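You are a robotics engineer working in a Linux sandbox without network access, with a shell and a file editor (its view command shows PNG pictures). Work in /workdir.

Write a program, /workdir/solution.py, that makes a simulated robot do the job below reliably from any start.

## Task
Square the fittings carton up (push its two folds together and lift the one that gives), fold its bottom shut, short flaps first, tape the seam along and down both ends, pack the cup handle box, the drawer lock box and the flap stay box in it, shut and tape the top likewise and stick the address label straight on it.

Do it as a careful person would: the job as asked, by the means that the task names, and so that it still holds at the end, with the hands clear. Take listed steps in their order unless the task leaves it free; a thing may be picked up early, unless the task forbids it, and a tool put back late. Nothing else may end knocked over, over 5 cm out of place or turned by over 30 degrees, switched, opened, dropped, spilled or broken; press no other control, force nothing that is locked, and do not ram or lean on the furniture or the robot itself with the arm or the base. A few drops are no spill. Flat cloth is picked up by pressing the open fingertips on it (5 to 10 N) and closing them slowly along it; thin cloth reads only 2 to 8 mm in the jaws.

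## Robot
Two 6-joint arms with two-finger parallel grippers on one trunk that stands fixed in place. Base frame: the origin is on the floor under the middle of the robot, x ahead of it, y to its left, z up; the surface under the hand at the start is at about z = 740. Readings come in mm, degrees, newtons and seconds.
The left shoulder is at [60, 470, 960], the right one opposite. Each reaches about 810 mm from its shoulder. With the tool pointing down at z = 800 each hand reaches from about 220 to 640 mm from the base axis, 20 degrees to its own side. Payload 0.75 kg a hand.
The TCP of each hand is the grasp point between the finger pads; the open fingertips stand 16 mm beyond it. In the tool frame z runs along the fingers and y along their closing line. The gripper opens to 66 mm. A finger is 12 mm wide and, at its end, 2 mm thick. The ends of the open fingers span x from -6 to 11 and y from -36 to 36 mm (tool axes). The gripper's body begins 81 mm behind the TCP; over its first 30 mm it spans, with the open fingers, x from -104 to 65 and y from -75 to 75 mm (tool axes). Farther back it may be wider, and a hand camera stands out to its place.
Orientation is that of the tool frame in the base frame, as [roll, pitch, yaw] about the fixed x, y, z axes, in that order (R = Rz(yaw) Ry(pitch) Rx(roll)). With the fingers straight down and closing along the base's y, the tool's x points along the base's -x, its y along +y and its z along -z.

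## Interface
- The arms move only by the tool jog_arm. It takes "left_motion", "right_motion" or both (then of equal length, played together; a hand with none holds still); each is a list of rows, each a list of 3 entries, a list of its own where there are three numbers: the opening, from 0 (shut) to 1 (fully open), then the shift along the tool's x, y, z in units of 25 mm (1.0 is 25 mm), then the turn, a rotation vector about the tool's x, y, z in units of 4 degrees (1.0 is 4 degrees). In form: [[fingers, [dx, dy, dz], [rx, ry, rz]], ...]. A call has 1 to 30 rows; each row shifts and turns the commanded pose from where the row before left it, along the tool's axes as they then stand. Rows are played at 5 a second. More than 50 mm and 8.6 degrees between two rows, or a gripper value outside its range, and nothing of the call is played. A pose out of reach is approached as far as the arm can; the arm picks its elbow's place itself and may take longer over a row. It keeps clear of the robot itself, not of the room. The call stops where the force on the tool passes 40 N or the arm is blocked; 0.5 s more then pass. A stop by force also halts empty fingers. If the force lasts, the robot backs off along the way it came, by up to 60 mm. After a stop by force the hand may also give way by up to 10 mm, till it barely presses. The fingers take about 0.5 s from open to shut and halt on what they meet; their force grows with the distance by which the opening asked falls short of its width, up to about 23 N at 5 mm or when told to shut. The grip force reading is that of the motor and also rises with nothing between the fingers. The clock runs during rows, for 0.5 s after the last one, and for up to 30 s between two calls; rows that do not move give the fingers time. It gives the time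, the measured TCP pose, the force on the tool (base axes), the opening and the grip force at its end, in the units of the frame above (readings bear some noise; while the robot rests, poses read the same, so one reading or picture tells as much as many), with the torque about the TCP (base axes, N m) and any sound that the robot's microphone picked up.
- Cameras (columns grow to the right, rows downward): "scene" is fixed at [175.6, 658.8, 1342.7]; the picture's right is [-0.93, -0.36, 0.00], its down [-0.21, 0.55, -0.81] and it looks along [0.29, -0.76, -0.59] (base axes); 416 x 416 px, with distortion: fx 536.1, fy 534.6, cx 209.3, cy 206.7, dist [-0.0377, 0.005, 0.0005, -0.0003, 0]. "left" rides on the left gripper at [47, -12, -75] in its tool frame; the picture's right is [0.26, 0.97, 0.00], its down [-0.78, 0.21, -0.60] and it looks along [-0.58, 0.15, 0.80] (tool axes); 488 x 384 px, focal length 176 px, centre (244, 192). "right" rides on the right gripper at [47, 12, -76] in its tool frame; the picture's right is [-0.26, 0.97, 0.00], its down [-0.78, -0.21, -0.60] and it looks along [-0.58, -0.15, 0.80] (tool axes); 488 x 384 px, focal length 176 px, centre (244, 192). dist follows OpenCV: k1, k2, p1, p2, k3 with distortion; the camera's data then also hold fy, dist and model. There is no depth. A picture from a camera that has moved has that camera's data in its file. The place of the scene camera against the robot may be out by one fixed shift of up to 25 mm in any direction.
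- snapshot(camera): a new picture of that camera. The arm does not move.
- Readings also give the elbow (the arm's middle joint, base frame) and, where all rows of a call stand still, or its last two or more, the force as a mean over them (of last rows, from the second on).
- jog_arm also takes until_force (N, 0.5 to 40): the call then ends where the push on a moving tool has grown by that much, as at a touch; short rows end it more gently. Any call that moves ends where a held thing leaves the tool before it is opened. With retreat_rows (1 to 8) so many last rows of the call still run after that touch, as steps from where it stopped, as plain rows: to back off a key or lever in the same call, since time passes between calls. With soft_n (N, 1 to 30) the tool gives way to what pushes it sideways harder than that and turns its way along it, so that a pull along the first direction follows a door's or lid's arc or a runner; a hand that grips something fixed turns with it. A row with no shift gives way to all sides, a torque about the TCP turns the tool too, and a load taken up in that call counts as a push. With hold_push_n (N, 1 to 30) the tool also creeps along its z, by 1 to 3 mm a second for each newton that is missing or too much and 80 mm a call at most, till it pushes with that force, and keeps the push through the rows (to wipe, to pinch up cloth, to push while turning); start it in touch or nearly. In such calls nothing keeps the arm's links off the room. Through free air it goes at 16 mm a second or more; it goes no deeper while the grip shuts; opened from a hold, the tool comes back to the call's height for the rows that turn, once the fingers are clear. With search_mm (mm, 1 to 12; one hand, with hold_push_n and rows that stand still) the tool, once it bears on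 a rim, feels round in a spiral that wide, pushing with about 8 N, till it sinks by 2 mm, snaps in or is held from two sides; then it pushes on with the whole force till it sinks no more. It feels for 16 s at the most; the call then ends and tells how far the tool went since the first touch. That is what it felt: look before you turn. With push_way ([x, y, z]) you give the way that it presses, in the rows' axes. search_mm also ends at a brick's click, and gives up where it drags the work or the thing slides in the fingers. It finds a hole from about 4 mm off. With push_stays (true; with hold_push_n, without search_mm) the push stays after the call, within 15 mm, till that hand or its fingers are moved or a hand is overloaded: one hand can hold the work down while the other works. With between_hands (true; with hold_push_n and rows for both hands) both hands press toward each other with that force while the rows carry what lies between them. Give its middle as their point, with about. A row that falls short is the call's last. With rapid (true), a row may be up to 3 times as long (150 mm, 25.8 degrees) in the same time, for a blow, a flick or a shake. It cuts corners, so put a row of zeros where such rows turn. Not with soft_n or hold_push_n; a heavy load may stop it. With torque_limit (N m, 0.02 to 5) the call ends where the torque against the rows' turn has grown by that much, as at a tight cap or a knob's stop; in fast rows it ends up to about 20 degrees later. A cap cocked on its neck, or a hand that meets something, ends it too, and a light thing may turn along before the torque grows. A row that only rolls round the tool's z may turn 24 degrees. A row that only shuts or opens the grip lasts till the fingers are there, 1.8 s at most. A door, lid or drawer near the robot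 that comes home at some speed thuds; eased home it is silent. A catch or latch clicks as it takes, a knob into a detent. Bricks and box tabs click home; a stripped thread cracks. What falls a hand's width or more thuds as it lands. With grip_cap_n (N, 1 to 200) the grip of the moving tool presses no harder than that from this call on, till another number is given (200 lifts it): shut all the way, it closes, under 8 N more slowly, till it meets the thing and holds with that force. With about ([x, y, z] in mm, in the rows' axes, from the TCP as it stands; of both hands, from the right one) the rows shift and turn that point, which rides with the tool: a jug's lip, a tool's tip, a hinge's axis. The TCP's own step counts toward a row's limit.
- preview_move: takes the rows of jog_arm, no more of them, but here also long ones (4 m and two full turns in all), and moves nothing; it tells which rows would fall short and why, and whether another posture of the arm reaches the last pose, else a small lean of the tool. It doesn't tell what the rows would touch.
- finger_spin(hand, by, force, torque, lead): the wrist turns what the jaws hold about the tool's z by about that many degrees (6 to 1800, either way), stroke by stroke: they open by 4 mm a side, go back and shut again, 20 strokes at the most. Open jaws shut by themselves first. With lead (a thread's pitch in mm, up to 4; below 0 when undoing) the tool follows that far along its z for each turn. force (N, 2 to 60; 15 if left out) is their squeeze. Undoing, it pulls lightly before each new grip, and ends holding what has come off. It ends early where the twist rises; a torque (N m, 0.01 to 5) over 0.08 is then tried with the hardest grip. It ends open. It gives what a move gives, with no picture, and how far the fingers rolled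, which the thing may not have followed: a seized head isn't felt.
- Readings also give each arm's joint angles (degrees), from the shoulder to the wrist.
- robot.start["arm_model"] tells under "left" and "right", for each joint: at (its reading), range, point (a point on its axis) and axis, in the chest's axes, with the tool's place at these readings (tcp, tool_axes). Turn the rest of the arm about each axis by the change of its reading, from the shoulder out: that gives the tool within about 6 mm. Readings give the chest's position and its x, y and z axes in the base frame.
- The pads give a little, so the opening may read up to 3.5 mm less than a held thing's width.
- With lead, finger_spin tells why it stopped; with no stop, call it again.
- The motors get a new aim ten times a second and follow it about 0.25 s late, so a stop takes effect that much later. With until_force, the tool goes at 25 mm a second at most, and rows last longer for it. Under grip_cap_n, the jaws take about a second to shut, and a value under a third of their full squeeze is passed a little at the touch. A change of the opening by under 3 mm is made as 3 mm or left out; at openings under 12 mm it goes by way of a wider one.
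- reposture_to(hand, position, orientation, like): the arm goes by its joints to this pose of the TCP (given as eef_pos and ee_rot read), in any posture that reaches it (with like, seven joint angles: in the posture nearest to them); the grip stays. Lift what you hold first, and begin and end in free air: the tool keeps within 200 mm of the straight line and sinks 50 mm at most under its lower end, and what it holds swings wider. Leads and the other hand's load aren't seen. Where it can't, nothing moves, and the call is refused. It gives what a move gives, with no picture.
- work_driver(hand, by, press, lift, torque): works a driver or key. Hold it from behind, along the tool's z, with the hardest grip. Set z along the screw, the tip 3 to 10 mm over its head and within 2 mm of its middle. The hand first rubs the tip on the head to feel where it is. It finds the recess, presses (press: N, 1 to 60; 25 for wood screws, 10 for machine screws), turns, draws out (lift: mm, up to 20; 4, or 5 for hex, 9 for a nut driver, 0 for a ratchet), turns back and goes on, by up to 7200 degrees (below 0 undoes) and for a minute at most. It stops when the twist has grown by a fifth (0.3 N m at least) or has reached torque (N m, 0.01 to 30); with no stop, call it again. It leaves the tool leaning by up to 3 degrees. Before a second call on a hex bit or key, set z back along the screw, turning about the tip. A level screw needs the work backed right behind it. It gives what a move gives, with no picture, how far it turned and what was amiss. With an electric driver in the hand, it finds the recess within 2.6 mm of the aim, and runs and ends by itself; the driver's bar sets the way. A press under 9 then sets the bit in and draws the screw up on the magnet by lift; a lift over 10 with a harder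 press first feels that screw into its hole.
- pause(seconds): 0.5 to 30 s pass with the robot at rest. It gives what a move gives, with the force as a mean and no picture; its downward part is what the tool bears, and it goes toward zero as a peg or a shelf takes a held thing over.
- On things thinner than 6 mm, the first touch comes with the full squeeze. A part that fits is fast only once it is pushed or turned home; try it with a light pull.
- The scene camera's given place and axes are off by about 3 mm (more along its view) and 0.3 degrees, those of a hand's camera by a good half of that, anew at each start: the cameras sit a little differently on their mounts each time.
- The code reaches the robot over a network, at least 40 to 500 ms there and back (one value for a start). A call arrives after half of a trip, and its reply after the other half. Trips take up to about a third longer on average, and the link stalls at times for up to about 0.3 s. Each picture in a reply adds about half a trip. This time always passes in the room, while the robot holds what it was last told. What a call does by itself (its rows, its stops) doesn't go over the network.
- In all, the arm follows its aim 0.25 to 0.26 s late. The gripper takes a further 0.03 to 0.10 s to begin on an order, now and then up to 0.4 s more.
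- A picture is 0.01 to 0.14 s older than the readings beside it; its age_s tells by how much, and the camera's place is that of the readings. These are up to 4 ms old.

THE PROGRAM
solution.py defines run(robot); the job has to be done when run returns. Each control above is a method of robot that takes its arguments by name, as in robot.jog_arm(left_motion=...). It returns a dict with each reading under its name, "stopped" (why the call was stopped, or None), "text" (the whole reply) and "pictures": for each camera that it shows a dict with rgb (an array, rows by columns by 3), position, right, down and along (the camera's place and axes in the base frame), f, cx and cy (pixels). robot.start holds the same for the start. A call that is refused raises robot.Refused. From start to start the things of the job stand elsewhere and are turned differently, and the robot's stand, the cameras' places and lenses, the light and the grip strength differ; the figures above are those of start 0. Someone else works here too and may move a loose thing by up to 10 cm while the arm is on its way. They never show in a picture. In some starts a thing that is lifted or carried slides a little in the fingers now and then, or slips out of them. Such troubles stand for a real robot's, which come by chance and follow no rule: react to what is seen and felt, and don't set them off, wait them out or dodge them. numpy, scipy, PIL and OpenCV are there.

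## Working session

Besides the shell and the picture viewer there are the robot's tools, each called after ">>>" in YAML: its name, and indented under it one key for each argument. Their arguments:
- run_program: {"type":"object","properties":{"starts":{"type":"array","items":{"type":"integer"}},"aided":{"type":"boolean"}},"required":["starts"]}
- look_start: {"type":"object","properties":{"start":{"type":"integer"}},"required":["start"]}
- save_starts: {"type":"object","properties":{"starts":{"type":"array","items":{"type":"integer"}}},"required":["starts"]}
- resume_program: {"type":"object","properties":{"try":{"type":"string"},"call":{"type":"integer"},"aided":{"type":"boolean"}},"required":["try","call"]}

Start 0 reads:
clock: 0.0
left_eef_pos: [342.9, 81.3, 1033.5]
left_ee_rot: [179.2, -0.5, 179.8]
left_wrist_force: [0.2, -0.1, 0.4]
left_torque: [0.0, 0.02, 0.01]
left_opening: 66.0
left_gripper_force: 0.0
left_joint angles: [54.0, 26.1, 0.0, 58.1, 0.0, 96.7, 53.7]
left_elbow: [169.0, 320.0, 1203.1]
right_eef_pos: [349.1, -229.5, 1064.0]
right_ee_rot: [-179.4, -0.6, -179.9]
right_wrist_force: [-0.6, -0.8, -0.1]
right_torque: [0.01, -0.04, -0.02]
right_opening: 66.0
right_gripper_force: 0.1
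right_joint angles: [39.8, 3.8, 0.0, 84.6, 0.0, 92.5, 39.6]
right_elbow: [121.1, -419.0, 1254.8]
chest position: [0.0, 0.1, 960.2]
chest axes: [[1.0, -0.0002, 0.0], [0.0002, 1.0, 0.0], [0.0, 0.0, 1.0]]
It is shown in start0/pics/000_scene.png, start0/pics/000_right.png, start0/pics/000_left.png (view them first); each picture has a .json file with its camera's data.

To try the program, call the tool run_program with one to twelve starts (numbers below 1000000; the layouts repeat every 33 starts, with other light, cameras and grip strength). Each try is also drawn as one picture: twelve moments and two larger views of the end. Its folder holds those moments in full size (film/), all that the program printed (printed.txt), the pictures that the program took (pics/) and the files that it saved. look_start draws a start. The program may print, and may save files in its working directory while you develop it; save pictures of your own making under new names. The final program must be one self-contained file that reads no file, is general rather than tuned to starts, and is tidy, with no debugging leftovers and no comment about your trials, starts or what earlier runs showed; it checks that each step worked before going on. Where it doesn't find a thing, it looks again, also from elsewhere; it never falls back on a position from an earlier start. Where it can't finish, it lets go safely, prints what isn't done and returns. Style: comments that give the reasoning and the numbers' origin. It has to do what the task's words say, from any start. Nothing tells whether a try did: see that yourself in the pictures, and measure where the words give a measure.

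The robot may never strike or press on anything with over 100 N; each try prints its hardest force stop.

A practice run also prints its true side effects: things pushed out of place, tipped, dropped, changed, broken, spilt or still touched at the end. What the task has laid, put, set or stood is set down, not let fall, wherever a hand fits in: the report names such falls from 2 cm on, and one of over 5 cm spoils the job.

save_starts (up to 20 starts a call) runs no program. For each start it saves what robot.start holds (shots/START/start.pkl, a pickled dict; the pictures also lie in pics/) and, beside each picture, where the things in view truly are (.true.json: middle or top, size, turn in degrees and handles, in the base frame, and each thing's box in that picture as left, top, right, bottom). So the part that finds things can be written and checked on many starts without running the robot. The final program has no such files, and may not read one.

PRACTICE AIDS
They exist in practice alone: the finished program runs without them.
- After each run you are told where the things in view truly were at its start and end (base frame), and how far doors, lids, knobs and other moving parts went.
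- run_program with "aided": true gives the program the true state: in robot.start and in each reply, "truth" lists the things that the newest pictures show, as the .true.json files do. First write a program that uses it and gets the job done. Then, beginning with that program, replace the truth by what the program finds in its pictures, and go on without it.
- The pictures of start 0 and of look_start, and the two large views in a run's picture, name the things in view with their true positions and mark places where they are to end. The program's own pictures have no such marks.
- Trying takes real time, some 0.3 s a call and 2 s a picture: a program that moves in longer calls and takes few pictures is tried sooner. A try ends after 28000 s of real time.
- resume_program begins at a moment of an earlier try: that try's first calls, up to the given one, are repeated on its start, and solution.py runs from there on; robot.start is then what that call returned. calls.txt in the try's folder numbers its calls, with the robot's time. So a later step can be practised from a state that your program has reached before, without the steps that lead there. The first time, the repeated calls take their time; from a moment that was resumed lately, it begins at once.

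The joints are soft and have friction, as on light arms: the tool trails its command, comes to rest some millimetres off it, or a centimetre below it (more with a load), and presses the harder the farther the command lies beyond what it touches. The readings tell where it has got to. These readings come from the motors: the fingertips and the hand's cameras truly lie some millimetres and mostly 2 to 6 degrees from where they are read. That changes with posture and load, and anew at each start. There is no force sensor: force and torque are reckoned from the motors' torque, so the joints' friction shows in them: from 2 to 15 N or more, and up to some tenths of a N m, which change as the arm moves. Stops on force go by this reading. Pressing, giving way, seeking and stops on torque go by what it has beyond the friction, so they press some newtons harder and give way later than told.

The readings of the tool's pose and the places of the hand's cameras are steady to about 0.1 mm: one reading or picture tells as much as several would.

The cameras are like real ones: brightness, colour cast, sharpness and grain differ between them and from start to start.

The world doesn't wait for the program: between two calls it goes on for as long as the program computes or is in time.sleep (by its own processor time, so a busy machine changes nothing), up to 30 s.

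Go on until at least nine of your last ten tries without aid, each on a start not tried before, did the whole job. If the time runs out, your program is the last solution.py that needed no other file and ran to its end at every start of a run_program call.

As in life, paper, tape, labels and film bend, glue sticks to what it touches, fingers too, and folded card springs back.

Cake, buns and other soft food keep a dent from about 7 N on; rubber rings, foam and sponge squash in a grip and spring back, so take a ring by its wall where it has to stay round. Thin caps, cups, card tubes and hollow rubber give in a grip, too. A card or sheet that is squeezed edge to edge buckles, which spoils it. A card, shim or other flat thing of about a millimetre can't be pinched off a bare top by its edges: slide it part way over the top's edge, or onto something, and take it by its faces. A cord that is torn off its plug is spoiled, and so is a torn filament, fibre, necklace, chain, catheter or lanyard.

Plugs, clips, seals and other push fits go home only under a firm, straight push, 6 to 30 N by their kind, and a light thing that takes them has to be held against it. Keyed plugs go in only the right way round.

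```bash
cd /workdir; ls -laR . | head -50; cat start0/pics/*.json; nproc; free -g; python3 -V
```

```text
.:
total 16
drwxr-xr-x  4 agent agent 4096 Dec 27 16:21 .
drwxr-xr-x 22 root  root  4096 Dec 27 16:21 ..
drwxr-xr-x  2 agent agent 4096 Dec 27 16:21 pics
drwxr-xr-x  3 agent agent 4096 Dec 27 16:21 start0

./pics:
total 8
drwxr-xr-x 2 agent agent 4096 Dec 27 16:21 .
drwxr-xr-x 4 agent agent 4096 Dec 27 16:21 ..

./start0:
total 12
drwxr-xr-x 3 agent agent 4096 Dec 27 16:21 .
drwxr-xr-x 4 agent agent 4096 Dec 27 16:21 ..
drwxr-xr-x 2 agent agent 4096 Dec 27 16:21 pics

./start0/pics:
total 852
drwxr-xr-x 2 agent agent   4096 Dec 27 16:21 .
drwxr-xr-x 3 agent agent   4096 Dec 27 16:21 ..
-rw-r--r-- 1 agent agent    194 Jan  1  1970 000_left.json
-rw-r--r-- 1 agent agent 307627 Jan  1  1970 000_left.png
-rw-r--r-- 1 agent agent    198 Jan  1  1970 000_right.json
-rw-r--r-- 1 agent agent 286234 Jan  1  1970 000_right.png
-rw-r--r-- 1 agent agent    274 Jan  1  1970 000_scene.json
-rw-r--r-- 1 agent agent 253393 Jan  1  1970 000_scene.png
{"position": [296.8, 68.1, 1110.1], "right": [-0.2526, 0.9675, 0.0153], "down": [0.7821, 0.1949, 0.5919], "along": [0.5697, 0.1615, -0.8059], "f": 176.1, "cx": 244.0, "cy": 192.0, "age_s": 0.09}{"position": [303.5, -216.3, 1140.4], "right": [0.2529, 0.9674, -0.0133], "down": [0.7833, -0.1966, 0.5898], "along": [0.568, -0.1595, -0.8074], "f": 176.1, "cx": 244.0, "cy": 192.0, "age_s": 0.083}{"position": [175.6, 658.8, 1342.7], "right": [-0.9334, -0.3587, 0.0], "down": [-0.2106, 0.5482, -0.8094], "along": [0.2903, -0.7556, -0.5872], "f": 536.1, "cx": 209.3, "cy": 206.7, "fy": 534.6, "dist": [-0.0377, 0.005, 0.0005, -0.0003, 0], "model": "radial", "age_s": 0.09}2
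               total        used        free      shared  buff/cache   available
Mem:               3           0           3           0           0           3
Swap:              0           0           0
Python 3.13.15
```

View /workdir/start0/pics/000_scene.png

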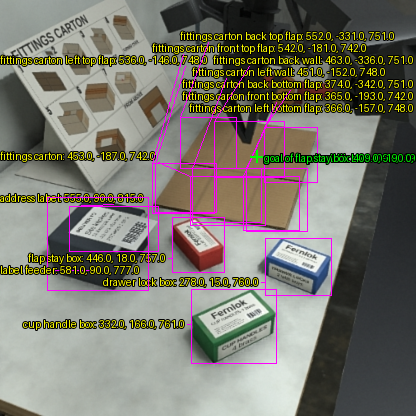

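View /workdir/start0/pics/000_left.png

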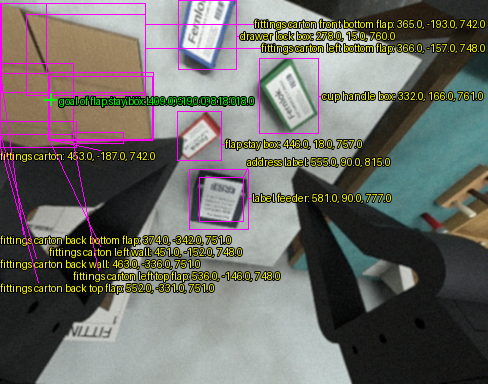

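View /workdir/start0/pics/000_right.png

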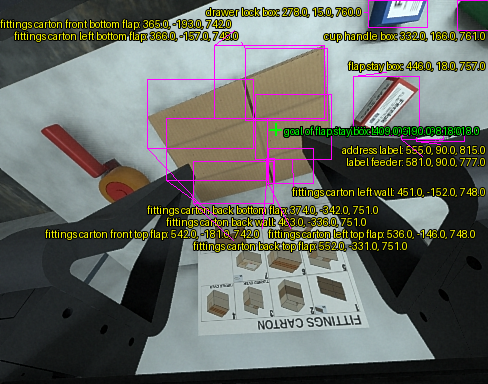

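>>> save_starts:
  starts: [0,1,2,3,4,5,6,7,8,9,10,11,12,13,14,15,16,17,18,19]

```text
shots/0: start.pkl, pics/000_scene.true.json, pics/000_right.true.json, pics/000_left.true.json
shots/1: start.pkl, pics/000_scene.true.json, pics/000_right.true.json, pics/000_left.true.json
shots/2: start.pkl, pics/000_scene.true.json, pics/000_right.true.json, pics/000_left.true.json
shots/3: start.pkl, pics/000_scene.true.json, pics/000_right.true.json, pics/000_left.true.json
shots/4: start.pkl, pics/000_scene.true.json, pics/000_right.true.json, pics/000_left.true.json
shots/5: start.pkl, pics/000_scene.true.json, pics/000_right.true.json, pics/000_left.true.json
shots/6: start.pkl, pics/000_scene.true.json, pics/000_right.true.json, pics/000_left.true.json
shots/7: start.pkl, pics/000_scene.true.json, pics/000_right.true.json, pics/000_left.true.json
shots/8: start.pkl, pics/000_scene.true.json, pics/000_right.true.json, pics/000_left.true.json
shots/9: start.pkl, pics/000_scene.true.json, pics/000_right.true.json, pics/000_left.true.json
shots/10: start.pkl, pics/000_scene.true.json, pics/000_right.true.json, pics/000_left.true.json
shots/11: start.pkl, pics/000_scene.true.json, pics/000_right.true.json, pics/000_left.true.json
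shots/12: start.pkl, pics/000_scene.true.json, pics/000_right.true.json, pics/000_left.true.json
shots/13: start.pkl, pics/000_scene.true.json, pics/000_right.true.json, pics/000_left.true.json
shots/14: start.pkl, pics/000_scene.true.json, pics/000_right.true.json, pics/000_left.true.json
shots/15: start.pkl, pics/000_scene.true.json, pics/000_right.true.json, pics/000_left.true.json
shots/16: start.pkl, pics/000_scene.true.json, pics/000_right.true.json, pics/000_left.true.json
shots/17: start.pkl, pics/000_scene.true.json, pics/000_right.true.json, pics/000_left.true.json
shots/18: start.pkl, pics/000_scene.true.json, pics/000_right.true.json, pics/000_left.true.json
shots/19: start.pkl, pics/000_scene.true.json, pics/000_right.true.json, pics/000_left.true.json
```

>>> look_start:
  start: 1

```text
clock: 0.0
left_eef_pos: [268.8, 107.1, 1063.1]
left_ee_rot: [179.3, -0.4, 179.8]
left_wrist_force: [0.5, 0.1, -0.1]
left_torque: [0.0, 0.01, 0.01]
left_opening: 65.9
left_gripper_force: 0.0
left_joint angles: [60.1, 12.4, 0.0, 73.3, 0.0, 95.1, 59.8]
left_elbow: [120.9, 364.0, 1240.1]
right_eef_pos: [324.7, -137.8, 1030.5]
right_ee_rot: [-179.3, -0.6, -179.7]
right_wrist_force: [-0.3, 0.3, 0.1]
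right_torque: [-0.02, 0.0, 0.01]
right_opening: 65.9
right_gripper_force: 0.0
right_joint angles: [51.5, 13.5, 0.0, 77.9, 0.0, 89.5, 51.1]
right_elbow: [140.0, -369.8, 1238.1]
chest position: [0.1, 0.1, 960.0]
chest axes: [[1.0, -0.0002, 0.0], [0.0002, 1.0, 0.0], [0.0, 0.0, 1.0]]
pictures: runs/002_start1/pics/000_scene.png, runs/002_start1/pics/000_right.png, runs/002_start1/pics/000_left.png
```

```bash
cd /workdir; ls shots/0 shots/0/pics runs/*; for c in scene right left; do python3 -c "
import json
d=json.load(open('shots/0/pics/000_$c.true.json'))
if isinstance(d,list):
  for x in d: print(json.dumps(x))
else: print(json.dumps(d,indent=0))
"; echo; done; python3 -c "
import pickle,pprint
d=pickle.load(open('shots/0/start.pkl','rb'))
for k,v in d.items():
    if k=='pictures':
        for c,p in v.items(): print(c,{a:(b if a!='rgb' else b.shape) for a,b in p.items()})
    else: print(k,':',v)
"; pip list 2>/dev/null
```

```text
runs/002_start1:
pics

shots/0:
pics
start.pkl

shots/0/pics:
000_left.json
000_left.png
000_left.true.json
000_right.json
000_right.png
000_right.true.json
000_scene.json
000_scene.png
000_scene.true.json
{
"time_s": 0.0,
"things": [
{
"name": "fittings carton",
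"centre": [
453.0,
-187.0,
742.0
],
"size": [
220.0,
101.0,
4.0
],
"yaw": -86.0,
"tilt": 0,
"foot_top_z": [
740.0,
743.0
],
"box": [
190,
176,
265,
225
]
},
{
"name": "cup handle box",
"centre": [
332.0,
166.0,
761.0
],
"size": [
100.0,
55.0,
42.0
],
"yaw": -127.0,
"tilt": 0,
"foot_top_z": [
740.0,
782.0
],
"box": [
191,
289,
276,
363
]
},
{
"name": "fittings carton inside",
"top": [
409.0,
-190.0,
818.0
],
"size": [
208.0,
138.0
],
"yaw": -86.0
},
{
"name": "drawer lock box",
"centre": [
278.0,
15.0,
760.0
],
"size": [
85.0,
52.0,
40.0
],
"yaw": 169.0,
"tilt": 0,
"foot_top_z": [
740.0,
780.0
],
"box": [
265,
238,
331,
295
]
},
{
"name": "flap stay box",
"centre": [
446.0,
18.0,
757.0
],
"size": [
90.0,
45.0,
35.0
],
"yaw": -38.0,
"tilt": 0,
"foot_top_z": [
740.0,
775.0
],
"box": [
172,
217,
224,
272
]
},
{
"name": "address label",
"centre": [
555.0,
90.0,
815.0
],
"size": [
76.0,
114.0,
0.0
],
"yaw": -90.0,
"tilt": 0,
"foot_top_z": [
814.0,
816.0
],
"box": [
69,
206,
158,
251
]
},
{
"name": "fittings carton left bottom flap",
"centre": [
366.0,
-157.0,
748.0
],
"handles": [
[
338.0,
-183.0,
749.0
]
],
"moves": "turns",
"axis": [
0.07,
-1.0,
0.03
],
"pivot": [
404.0,
-155.0,
748.0
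],
"now": 0.0,
"shut_open": [
90.0,
0.0
],
"box": [
243,
176,
299,
230
]
},
{
"name": "fittings carton front bottom flap",
"centre": [
365.0,
-193.0,
742.0
],
"handles": [
[
332.0,
-159.0,
742.0
]
],
"moves": "turns",
"axis": [
-0.07,
1.0,
0.0
],
"pivot": [
403.0,
-190.0,
742.0
],
"now": 0.0,
"shut_open": [
90.0,
0.0
],
"box": [
246,
168,
307,
231
]
},
{
"name": "fittings carton back bottom flap",
"centre": [
374.0,
-342.0,
751.0
],
"handles": [
[
347.0,
-380.0,
751.0
]
],
"moves": "turns",
"axis": [
0.07,
-1.0,
0.0
],
"pivot": [
413.0,
-340.0,
751.0
],
"now": 0.0,
"shut_open": [
90.0,
0.0
],
"box": [
264,
127,
317,
182
]
},
{
"name": "fittings carton left wall",
"centre": [
451.0,
-152.0,
748.0
],
"moves": "turns",
"axis": [
-1.0,
-0.07,
0.0
],
"pivot": [
456.0,
-227.0,
749.0
],
"now": 2.0,
"shut_open": [
90.0,
0.0
],
"box": [
192,
168,
261,
222
]
},
{
"name": "fittings carton back wall",
"centre": [
463.0,
-336.0,
751.0
],
"moves": "turns",
"axis": [
-1.0,
-0.07,
0.0
],
"pivot": [
470.0,
-446.0,
749.0
],
"now": 178.0,
"shut_open": [
90.0,
0.0
],
"box": [
214,
121,
284,
177
]
},
{
"name": "label feeder",
"centre": [
581.0,
90.0,
777.0
],
"size": [
120.0,
118.0,
75.0
],
"yaw": -90.0,
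"tilt": 0,
"foot_top_z": [
740.0,
815.0
],
"box": [
47,
197,
148,
290
]
},
{
"name": "fittings carton left top flap",
"centre": [
536.0,
-146.0,
748.0
],
"handles": [
[
565.0,
-144.0,
748.0
]
],
"moves": "turns",
"axis": [
-0.07,
1.0,
-0.03
],
"pivot": [
497.0,
-149.0,
748.0
],
"now": 0.0,
"shut_open": [
90.0,
0.0
],
"box": [
155,
163,
216,
212
]
},
{
"name": "fittings carton front top flap",
"centre": [
542.0,
-181.0,
742.0
],
"handles": [
[
571.0,
-179.0,
742.0
]
],
"moves": "turns",
"axis": [
0.07,
-1.0,
0.0
],
"pivot": [
504.0,
-184.0,
742.0
],
"now": 0.0,
"shut_open": [
90.0,
0.0
],
"box": [
152,
163,
214,
213
]
},
{
"name": "fittings carton back top flap",
"centre": [
552.0,
-331.0,
751.0
],
"handles": [
[
581.0,
-329.0,
751.0
]
],
"moves": "turns",
"axis": [
-0.07,
1.0,
0.0
],
"pivot": [
514.0,
-333.0,
751.0
],
"now": 0.0,
"shut_open": [
90.0,
0.0
],
"box": [
180,
117,
236,
168
]
}
]
}

{
"time_s": 0.0,
"things": [
{
"name": "fittings carton",
"centre": [
453.0,
-187.0,
742.0
],
"size": [
220.0,
101.0,
4.0
],
"yaw": -86.0,
"tilt": 0,
"foot_top_z": [
740.0,
743.0
]
},
{
"name": "cup handle box",
"centre": [
332.0,
166.0,
761.0
],
"size": [
100.0,
55.0,
42.0
],
"yaw": -127.0,
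"tilt": 0,
"foot_top_z": [
740.0,
782.0
],
"box": [
457,
0,
488,
30
]
},
{
"name": "fittings carton inside",
"top": [
409.0,
-190.0,
818.0
],
"size": [
208.0,
138.0
],
"yaw": -86.0
},
{
"name": "drawer lock box",
"centre": [
278.0,
15.0,
760.0
],
"size": [
85.0,
52.0,
40.0
],
"yaw": 169.0,
"tilt": 0,
"foot_top_z": [
740.0,
780.0
],
"box": [
368,
0,
427,
27
]
},
{
"name": "flap stay box",
"centre": [
446.0,
18.0,
757.0
],
"size": [
90.0,
45.0,
35.0
],
"yaw": -38.0,
"tilt": 0,
"foot_top_z": [
740.0,
775.0
],
"box": [
353,
76,
419,
135
]
},
{
"name": "address label",
"centre": [
555.0,
90.0,
815.0
],
"size": [
76.0,
114.0,
0.0
],
"yaw": -90.0,
"tilt": 0,
"foot_top_z": [
814.0,
816.0
],
"box": [
416,
128,
464,
141
]
},
{
"name": "fittings carton left bottom flap",
"centre": [
366.0,
-157.0,
748.0
],
"handles": [
[
338.0,
-183.0,
749.0
]
],
"moves": "turns",
"axis": [
0.07,
-1.0,
0.03
],
"pivot": [
404.0,
-155.0,
748.0
],
"now": 0.0,
"shut_open": [
90.0,
0.0
],
"box": [
245,
48,
327,
120
]
},
{
"name": "fittings carton front bottom flap",
"centre": [
365.0,
-193.0,
742.0
],
"handles": [
[
332.0,
-159.0,
742.0
]
],
"moves": "turns",
"axis": [
-0.07,
1.0,
0.0
],
"pivot": [
403.0,
-190.0,
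742.0
],
"now": 0.0,
"shut_open": [
90.0,
0.0
],
"box": [
214,
45,
324,
118
]
},
{
"name": "fittings carton back bottom flap",
"centre": [
374.0,
-342.0,
751.0
],
"handles": [
[
347.0,
-380.0,
751.0
]
],
"moves": "turns",
"axis": [
0.07,
-1.0,
0.0
],
"pivot": [
413.0,
-340.0,
751.0
],
"now": 0.0,
"shut_open": [
90.0,
0.0
],
"box": [
147,
79,
253,
148
]
},
{
"name": "fittings carton left wall",
"centre": [
451.0,
-152.0,
748.0
],
"moves": "turns",
"axis": [
-1.0,
-0.07,
0.0
],
"pivot": [
456.0,
-227.0,
749.0
],
"now": 2.0,
"shut_open": [
90.0,
0.0
],
"box": [
255,
94,
331,
159
]
},
{
"name": "fittings carton back wall",
"centre": [
463.0,
-336.0,
751.0
],
"moves": "turns",
"axis": [
-1.0,
-0.07,
0.0
],
"pivot": [
470.0,
-446.0,
749.0
],
"now": 178.0,
"shut_open": [
90.0,
0.0
],
"box": [
166,
118,
267,
180
]
},
{
"name": "label feeder",
"centre": [
581.0,
90.0,
777.0
],
"size": [
120.0,
118.0,
75.0
],
"yaw": -90.0,
"tilt": 0,
"foot_top_z": [
740.0,
815.0
],
"box": [
401,
130,
443,
139
]
},
{
"name": "fittings carton left top flap",
"centre": [
536.0,
-146.0,
748.0
],
"handles": [
[
565.0,
-144.0,
748.0
]
],
"moves": "turns",
"axis": [
-0.07,
1.0,
-0.03
],
"pivot": [
497.0,
-149.0,
748.0
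],
"now": 0.0,
"shut_open": [
90.0,
0.0
],
"box": [
268,
148,
313,
183
]
},
{
"name": "fittings carton front top flap",
"centre": [
542.0,
-181.0,
742.0
],
"handles": [
[
571.0,
-179.0,
742.0
]
],
"moves": "turns",
"axis": [
0.07,
-1.0,
0.0
],
"pivot": [
504.0,
-184.0,
742.0
],
"now": 0.0,
"shut_open": [
90.0,
0.0
],
"box": [
266,
158,
274,
183
]
},
{
"name": "fittings carton back top flap",
"centre": [
552.0,
-331.0,
751.0
],
"handles": [
[
581.0,
-329.0,
751.0
]
],
"moves": "turns",
"axis": [
-0.07,
1.0,
0.0
],
"pivot": [
514.0,
-333.0,
751.0
],
"now": 0.0,
"shut_open": [
90.0,
0.0
],
"box": [
193,
161,
273,
203
]
}
]
}

{
"time_s": 0.0,
"things": [
{
"name": "fittings carton",
"centre": [
453.0,
-187.0,
742.0
],
"size": [
220.0,
101.0,
4.0
],
"yaw": -86.0,
"tilt": 0,
"foot_top_z": [
740.0,
743.0
],
"box": [
48,
72,
153,
139
]
},
{
"name": "cup handle box",
"centre": [
332.0,
166.0,
761.0
],
"size": [
100.0,
55.0,
42.0
],
"yaw": -127.0,
"tilt": 0,
"foot_top_z": [
740.0,
782.0
],
"box": [
259,
58,
318,
133
]
},
{
"name": "fittings carton inside",
"top": [
409.0,
-190.0,
818.0
],
"size": [
208.0,
138.0
],
"yaw": -86.0
},
{
"name": "drawer lock box",
"centre": [
278.0,
15.0,
760.0
],
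"size": [
85.0,
52.0,
40.0
],
"yaw": 169.0,
"tilt": 0,
"foot_top_z": [
740.0,
780.0
],
"box": [
178,
0,
236,
69
]
},
{
"name": "flap stay box",
"centre": [
446.0,
18.0,
757.0
],
"size": [
90.0,
45.0,
35.0
],
"yaw": -38.0,
"tilt": 0,
"foot_top_z": [
740.0,
775.0
],
"box": [
177,
111,
221,
160
]
},
{
"name": "address label",
"centre": [
555.0,
90.0,
815.0
],
"size": [
76.0,
114.0,
0.0
],
"yaw": -90.0,
"tilt": 0,
"foot_top_z": [
814.0,
816.0
],
"box": [
199,
177,
243,
221
]
},
{
"name": "fittings carton left bottom flap",
"centre": [
366.0,
-157.0,
748.0
],
"handles": [
[
338.0,
-183.0,
749.0
]
],
"moves": "turns",
"axis": [
0.07,
-1.0,
0.03
],
"pivot": [
404.0,
-155.0,
748.0
],
"now": 0.0,
"shut_open": [
90.0,
0.0
],
"box": [
26,
14,
145,
95
]
},
{
"name": "fittings carton front bottom flap",
"centre": [
365.0,
-193.0,
742.0
],
"handles": [
[
332.0,
-159.0,
742.0
]
],
"moves": "turns",
"axis": [
-0.07,
1.0,
0.0
],
"pivot": [
403.0,
-190.0,
742.0
],
"now": 0.0,
"shut_open": [
90.0,
0.0
],
"box": [
1,
3,
145,
92
]
},
{
"name": "fittings carton back bottom flap",
"centre": [
374.0,
-342.0,
751.0
],
"handles": [
[
347.0,
-380.0,
751.0
]
],
"moves": "turns",
"axis": [
0.07,
-1.0,
0.0
],
"pivot": [
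413.0,
-340.0,
751.0
],
"now": 0.0,
"shut_open": [
90.0,
0.0
],
"box": [
0,
3,
46,
73
]
},
{
"name": "fittings carton left wall",
"centre": [
451.0,
-152.0,
748.0
],
"moves": "turns",
"axis": [
-1.0,
-0.07,
0.0
],
"pivot": [
456.0,
-227.0,
749.0
],
"now": 2.0,
"shut_open": [
90.0,
0.0
],
"box": [
49,
76,
152,
140
]
},
{
"name": "fittings carton back wall",
"centre": [
463.0,
-336.0,
751.0
],
"moves": "turns",
"axis": [
-1.0,
-0.07,
0.0
],
"pivot": [
470.0,
-446.0,
749.0
],
"now": 178.0,
"shut_open": [
90.0,
0.0
],
"box": [
0,
63,
73,
134
]
},
{
"name": "label feeder",
"centre": [
581.0,
90.0,
777.0
],
"size": [
120.0,
118.0,
75.0
],
"yaw": -90.0,
"tilt": 0,
"foot_top_z": [
740.0,
815.0
],
"box": [
189,
169,
248,
229
]
},
{
"name": "fittings carton left top flap",
"centre": [
536.0,
-146.0,
748.0
],
"handles": [
[
565.0,
-144.0,
748.0
]
],
"moves": "turns",
"axis": [
-0.07,
1.0,
-0.03
],
"pivot": [
497.0,
-149.0,
748.0
],
"now": 0.0,
"shut_open": [
90.0,
0.0
],
"box": [
73,
132,
123,
143
]
},
{
"name": "fittings carton front top flap",
"centre": [
542.0,
-181.0,
742.0
],
"handles": [
[
571.0,
-179.0,
742.0
]
],
"moves": "turns",
"axis": [
0.07,
-1.0,
0.0
],
"pivot": [
504.0,
-184.0,
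742.0
],
"now": 0.0,
"shut_open": [
90.0,
0.0
]
},
{
"name": "fittings carton back top flap",
"centre": [
552.0,
-331.0,
751.0
],
"handles": [
[
581.0,
-329.0,
751.0
]
],
"moves": "turns",
"axis": [
-0.07,
1.0,
0.0
],
"pivot": [
514.0,
-333.0,
751.0
],
"now": 0.0,
"shut_open": [
90.0,
0.0
],
"box": [
0,
121,
76,
147
]
}
]
}

stopped : None
text : clock: 0.0
left_eef_pos: [342.9, 81.3, 1033.5]
left_ee_rot: [179.2, -0.5, 179.8]
left_wrist_force: [0.2, -0.1, 0.4]
left_torque: [0.0, 0.02, 0.01]
left_opening: 66.0
left_gripper_force: 0.0
left_joint angles: [54.0, 26.1, 0.0, 58.1, 0.0, 96.7, 53.7]
left_elbow: [169.0, 320.0, 1203.1]
right_eef_pos: [349.1, -229.5, 1064.0]
right_ee_rot: [-179.4, -0.6, -179.9]
right_wrist_force: [-0.6, -0.8, -0.1]
right_torque: [0.01, -0.04, -0.02]
right_opening: 66.0
right_gripper_force: 0.1
right_joint angles: [39.8, 3.8, 0.0, 84.6, 0.0, 92.5, 39.6]
right_elbow: [121.1, -419.0, 1254.8]
chest position: [0.0, 0.1, 960.2]
chest axes: [[1.0, -0.0002, 0.0], [0.0002, 1.0, 0.0], [0.0, 0.0, 1.0]]
clock : 0.0
left_eef_pos : [342.9, 81.3, 1033.5]
left_ee_rot : [179.2, -0.5, 179.8]
left_wrist_force : [0.2, -0.1, 0.4]
left_torque : [0.0, 0.02, 0.01]
left_opening : 66.0
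left_gripper_force : 0.0
left_joint angles : [54.0, 26.1, 0.0, 58.1, 0.0, 96.7, 53.7]
left_elbow : [169.0, 320.0, 1203.1]
right_eef_pos : [349.1, -229.5, 1064.0]
right_ee_rot : [-179.4, -0.6, -179.9]
right_wrist_force : [-0.6, -0.8, -0.1]
right_torque : [0.01, -0.04, -0.02]
right_opening : 66.0
right_gripper_force : 0.1
right_joint angles : [39.8, 3.8, 0.0, 84.6, 0.0, 92.5, 39.6]
right_elbow : [121.1, -419.0, 1254.8]
chest position : [0.0, 0.1, 960.2]
chest axes : [[1.0, -0.0002, 0.0], [0.0002, 1.0, 0.0], [0.0, 0.0, 1.0]]
scene {'position': array([ 175.6,  658.8, 1342.7]), 'right': array([-0.9334, -0.3587,  0.    ]), 'down': array([-0.2106,  0.5482, -0.8094]), 'along': array([ 0.2903, -0.7556, -0.5872]), 'f': 536.1, 'cx': 209.3, 'cy': 206.7, 'fy': 534.6, 'dist': array([-0.0377,  0.005 ,  0.0005, -0.0003,  0.    ]), 'model': 'radial', 'age_s': 0.09, 'rgb': (416, 416, 3)}
right {'position': array([ 303.5, -216.3, 1140.4]), 'right': array([ 0.2529,  0.9674, -0.0133]), 'down': array([ 0.7833, -0.1966,  0.5898]), 'along': array([ 0.568 , -0.1595, -0.8074]), 'f': 176.1, 'cx': 244.0, 'cy': 192.0, 'age_s': 0.083, 'rgb': (384, 488, 3)}
left {'position': array([ 296.8,   68.1, 1110.1]), 'right': array([-0.2526,  0.9675,  0.0153]), 'down': array([0.7821, 0.1949, 0.5919]), 'along': array([ 0.5697,  0.1615, -0.8059]), 'f': 176.1, 'cx': 244.0, 'cy': 192.0, 'age_s': 0.09, 'rgb': (384, 488, 3)}
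arm_model : {'left': {'at': [53.95, 26.1, 0.0, 58.14, 0.0, 96.72, 53.67], 'range': [[-175.0, 175.0], [-104.0, 70.0], [0.0, 0.0], [2.0, 178.0], [-175.0, 175.0], [-105.0, 126.0], [-175.0, 175.0]], 'point': [[60.0, 470.0, -48.1], [60.0, 470.0, 0.0], [60.0, 470.0, 0.0], [169.1, 320.0, 243.2], [286.2, 159.1, 263.3], [344.8, 78.7, 273.3], [343.8, 80.1, 168.6]], 'axis': [[0.0, 0.0, -1.0], [0.8085, 0.5885, 0.0], [0.0, 0.0, 0.0], [0.8085, 0.5885, 0.0], [-0.5855, 0.8045, -0.1003], [0.8085, 0.5885, 0.0], [0.0099, -0.0135, 0.9999]], 'slides': [False, False, False, False, False, False, False], 'tcp': [342.9, 81.4, 73.6], 'tool_axes': [[-1.0, 0.0041, 0.0092], [0.0043, 0.9999, 0.0135], [-0.0091, 0.0135, -0.9999]]}, 'right': {'at': [39.78, 3.79, 0.0, 84.6, -0.01, 92.51, 39.58], 'range': [[-175.0, 175.0], [-104.0, 70.0], [0.0, 0.0], [2.0, 178.0], [-175.0, 175.0], [-105.0, 126.0], [-175.0, 175.0]], 'point': [[60.0, -470.0, -48.0], [60.0, -470.0, 0.0], [60.0, -470.0, 0.0], [120.9, -419.3, 295.4], [274.5, -291.4, 301.0], [351.4, -227.4, 303.8], [350.1, -228.5, 199.1]], 'axis': [[0.0, 0.0, 1.0], [-0.6398, 0.7685, 0.0], [0.0, 0.0, 0.0], [-0.6398, 0.7685, 0.0], [0.7682, 0.6396, 0.0281], [-0.6398, 0.7685, -0.0001], [-0.012, -0.0102, -0.9999]], 'slides': [False, False, False, False, False, False, False], 'tcp': [349.0, -229.5, 104.1], 'tool_axes': [[-0.9999, -0.0025, 0.0112], [-0.0027, 0.9999, -0.0101], [-0.0112, -0.0102, -0.9999]]}}
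```

```bash
cd /workdir; python3 -c "
import sys
import importlib
for m in ['numpy','scipy','cv2','PIL','mujoco','matplotlib','sklearn','torch','skimage','numba']:
    try:
        x=importlib.import_module(m); print(m, getattr(x,'__version__',''))
    except Exception as e: print(m,'no')
"
mkdir -p tmp; python3 -c "
import cv2,numpy as np
a=cv2.imread('shots/0/pics/000_scene.png'); cv2.imwrite('tmp/a.png',cv2.resize(a,None,fx=3,fy=3,interpolation=cv2.INTER_CUBIC))
a=cv2.imread('shots/0/pics/000_right.png'); cv2.imwrite('tmp/b.png',cv2.resize(a,None,fx=3,fy=3,interpolation=cv2.INTER_CUBIC))
rows=[]
for r in range(3):
    rows.append(np.hstack([cv2.imread(f'shots/{r*4+c}/pics/000_scene.png') for c in range(4)]))
cv2.imwrite('tmp/c.png',np.vstack(rows))
rows=[]
for r in range(3):
    rows.append(np.hstack([cv2.imread(f'shots/{r*4+c}/pics/000_right.png') for c in range(4)]))
cv2.imwrite('tmp/d.png',np.vstack(rows))
"; which gcc g++ cc
```

```text
numpy 2.3.5
scipy 1.16.1
cv2 4.12.0
PIL 12.3.0
mujoco 3.10.0
matplotlib no
sklearn no
torch no
skimage no
numba nowhich: no gcc in (/usr/local/sbin:/usr/local/bin:/usr/sbin:/usr/bin:/sbin:/bin)
which: no g++ in (/usr/local/sbin:/usr/local/bin:/usr/sbin:/usr/bin:/sbin:/bin)
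which: no cc in (/usr/local/sbin:/usr/local/bin:/usr/sbin:/usr/bin:/sbin:/bin)
```

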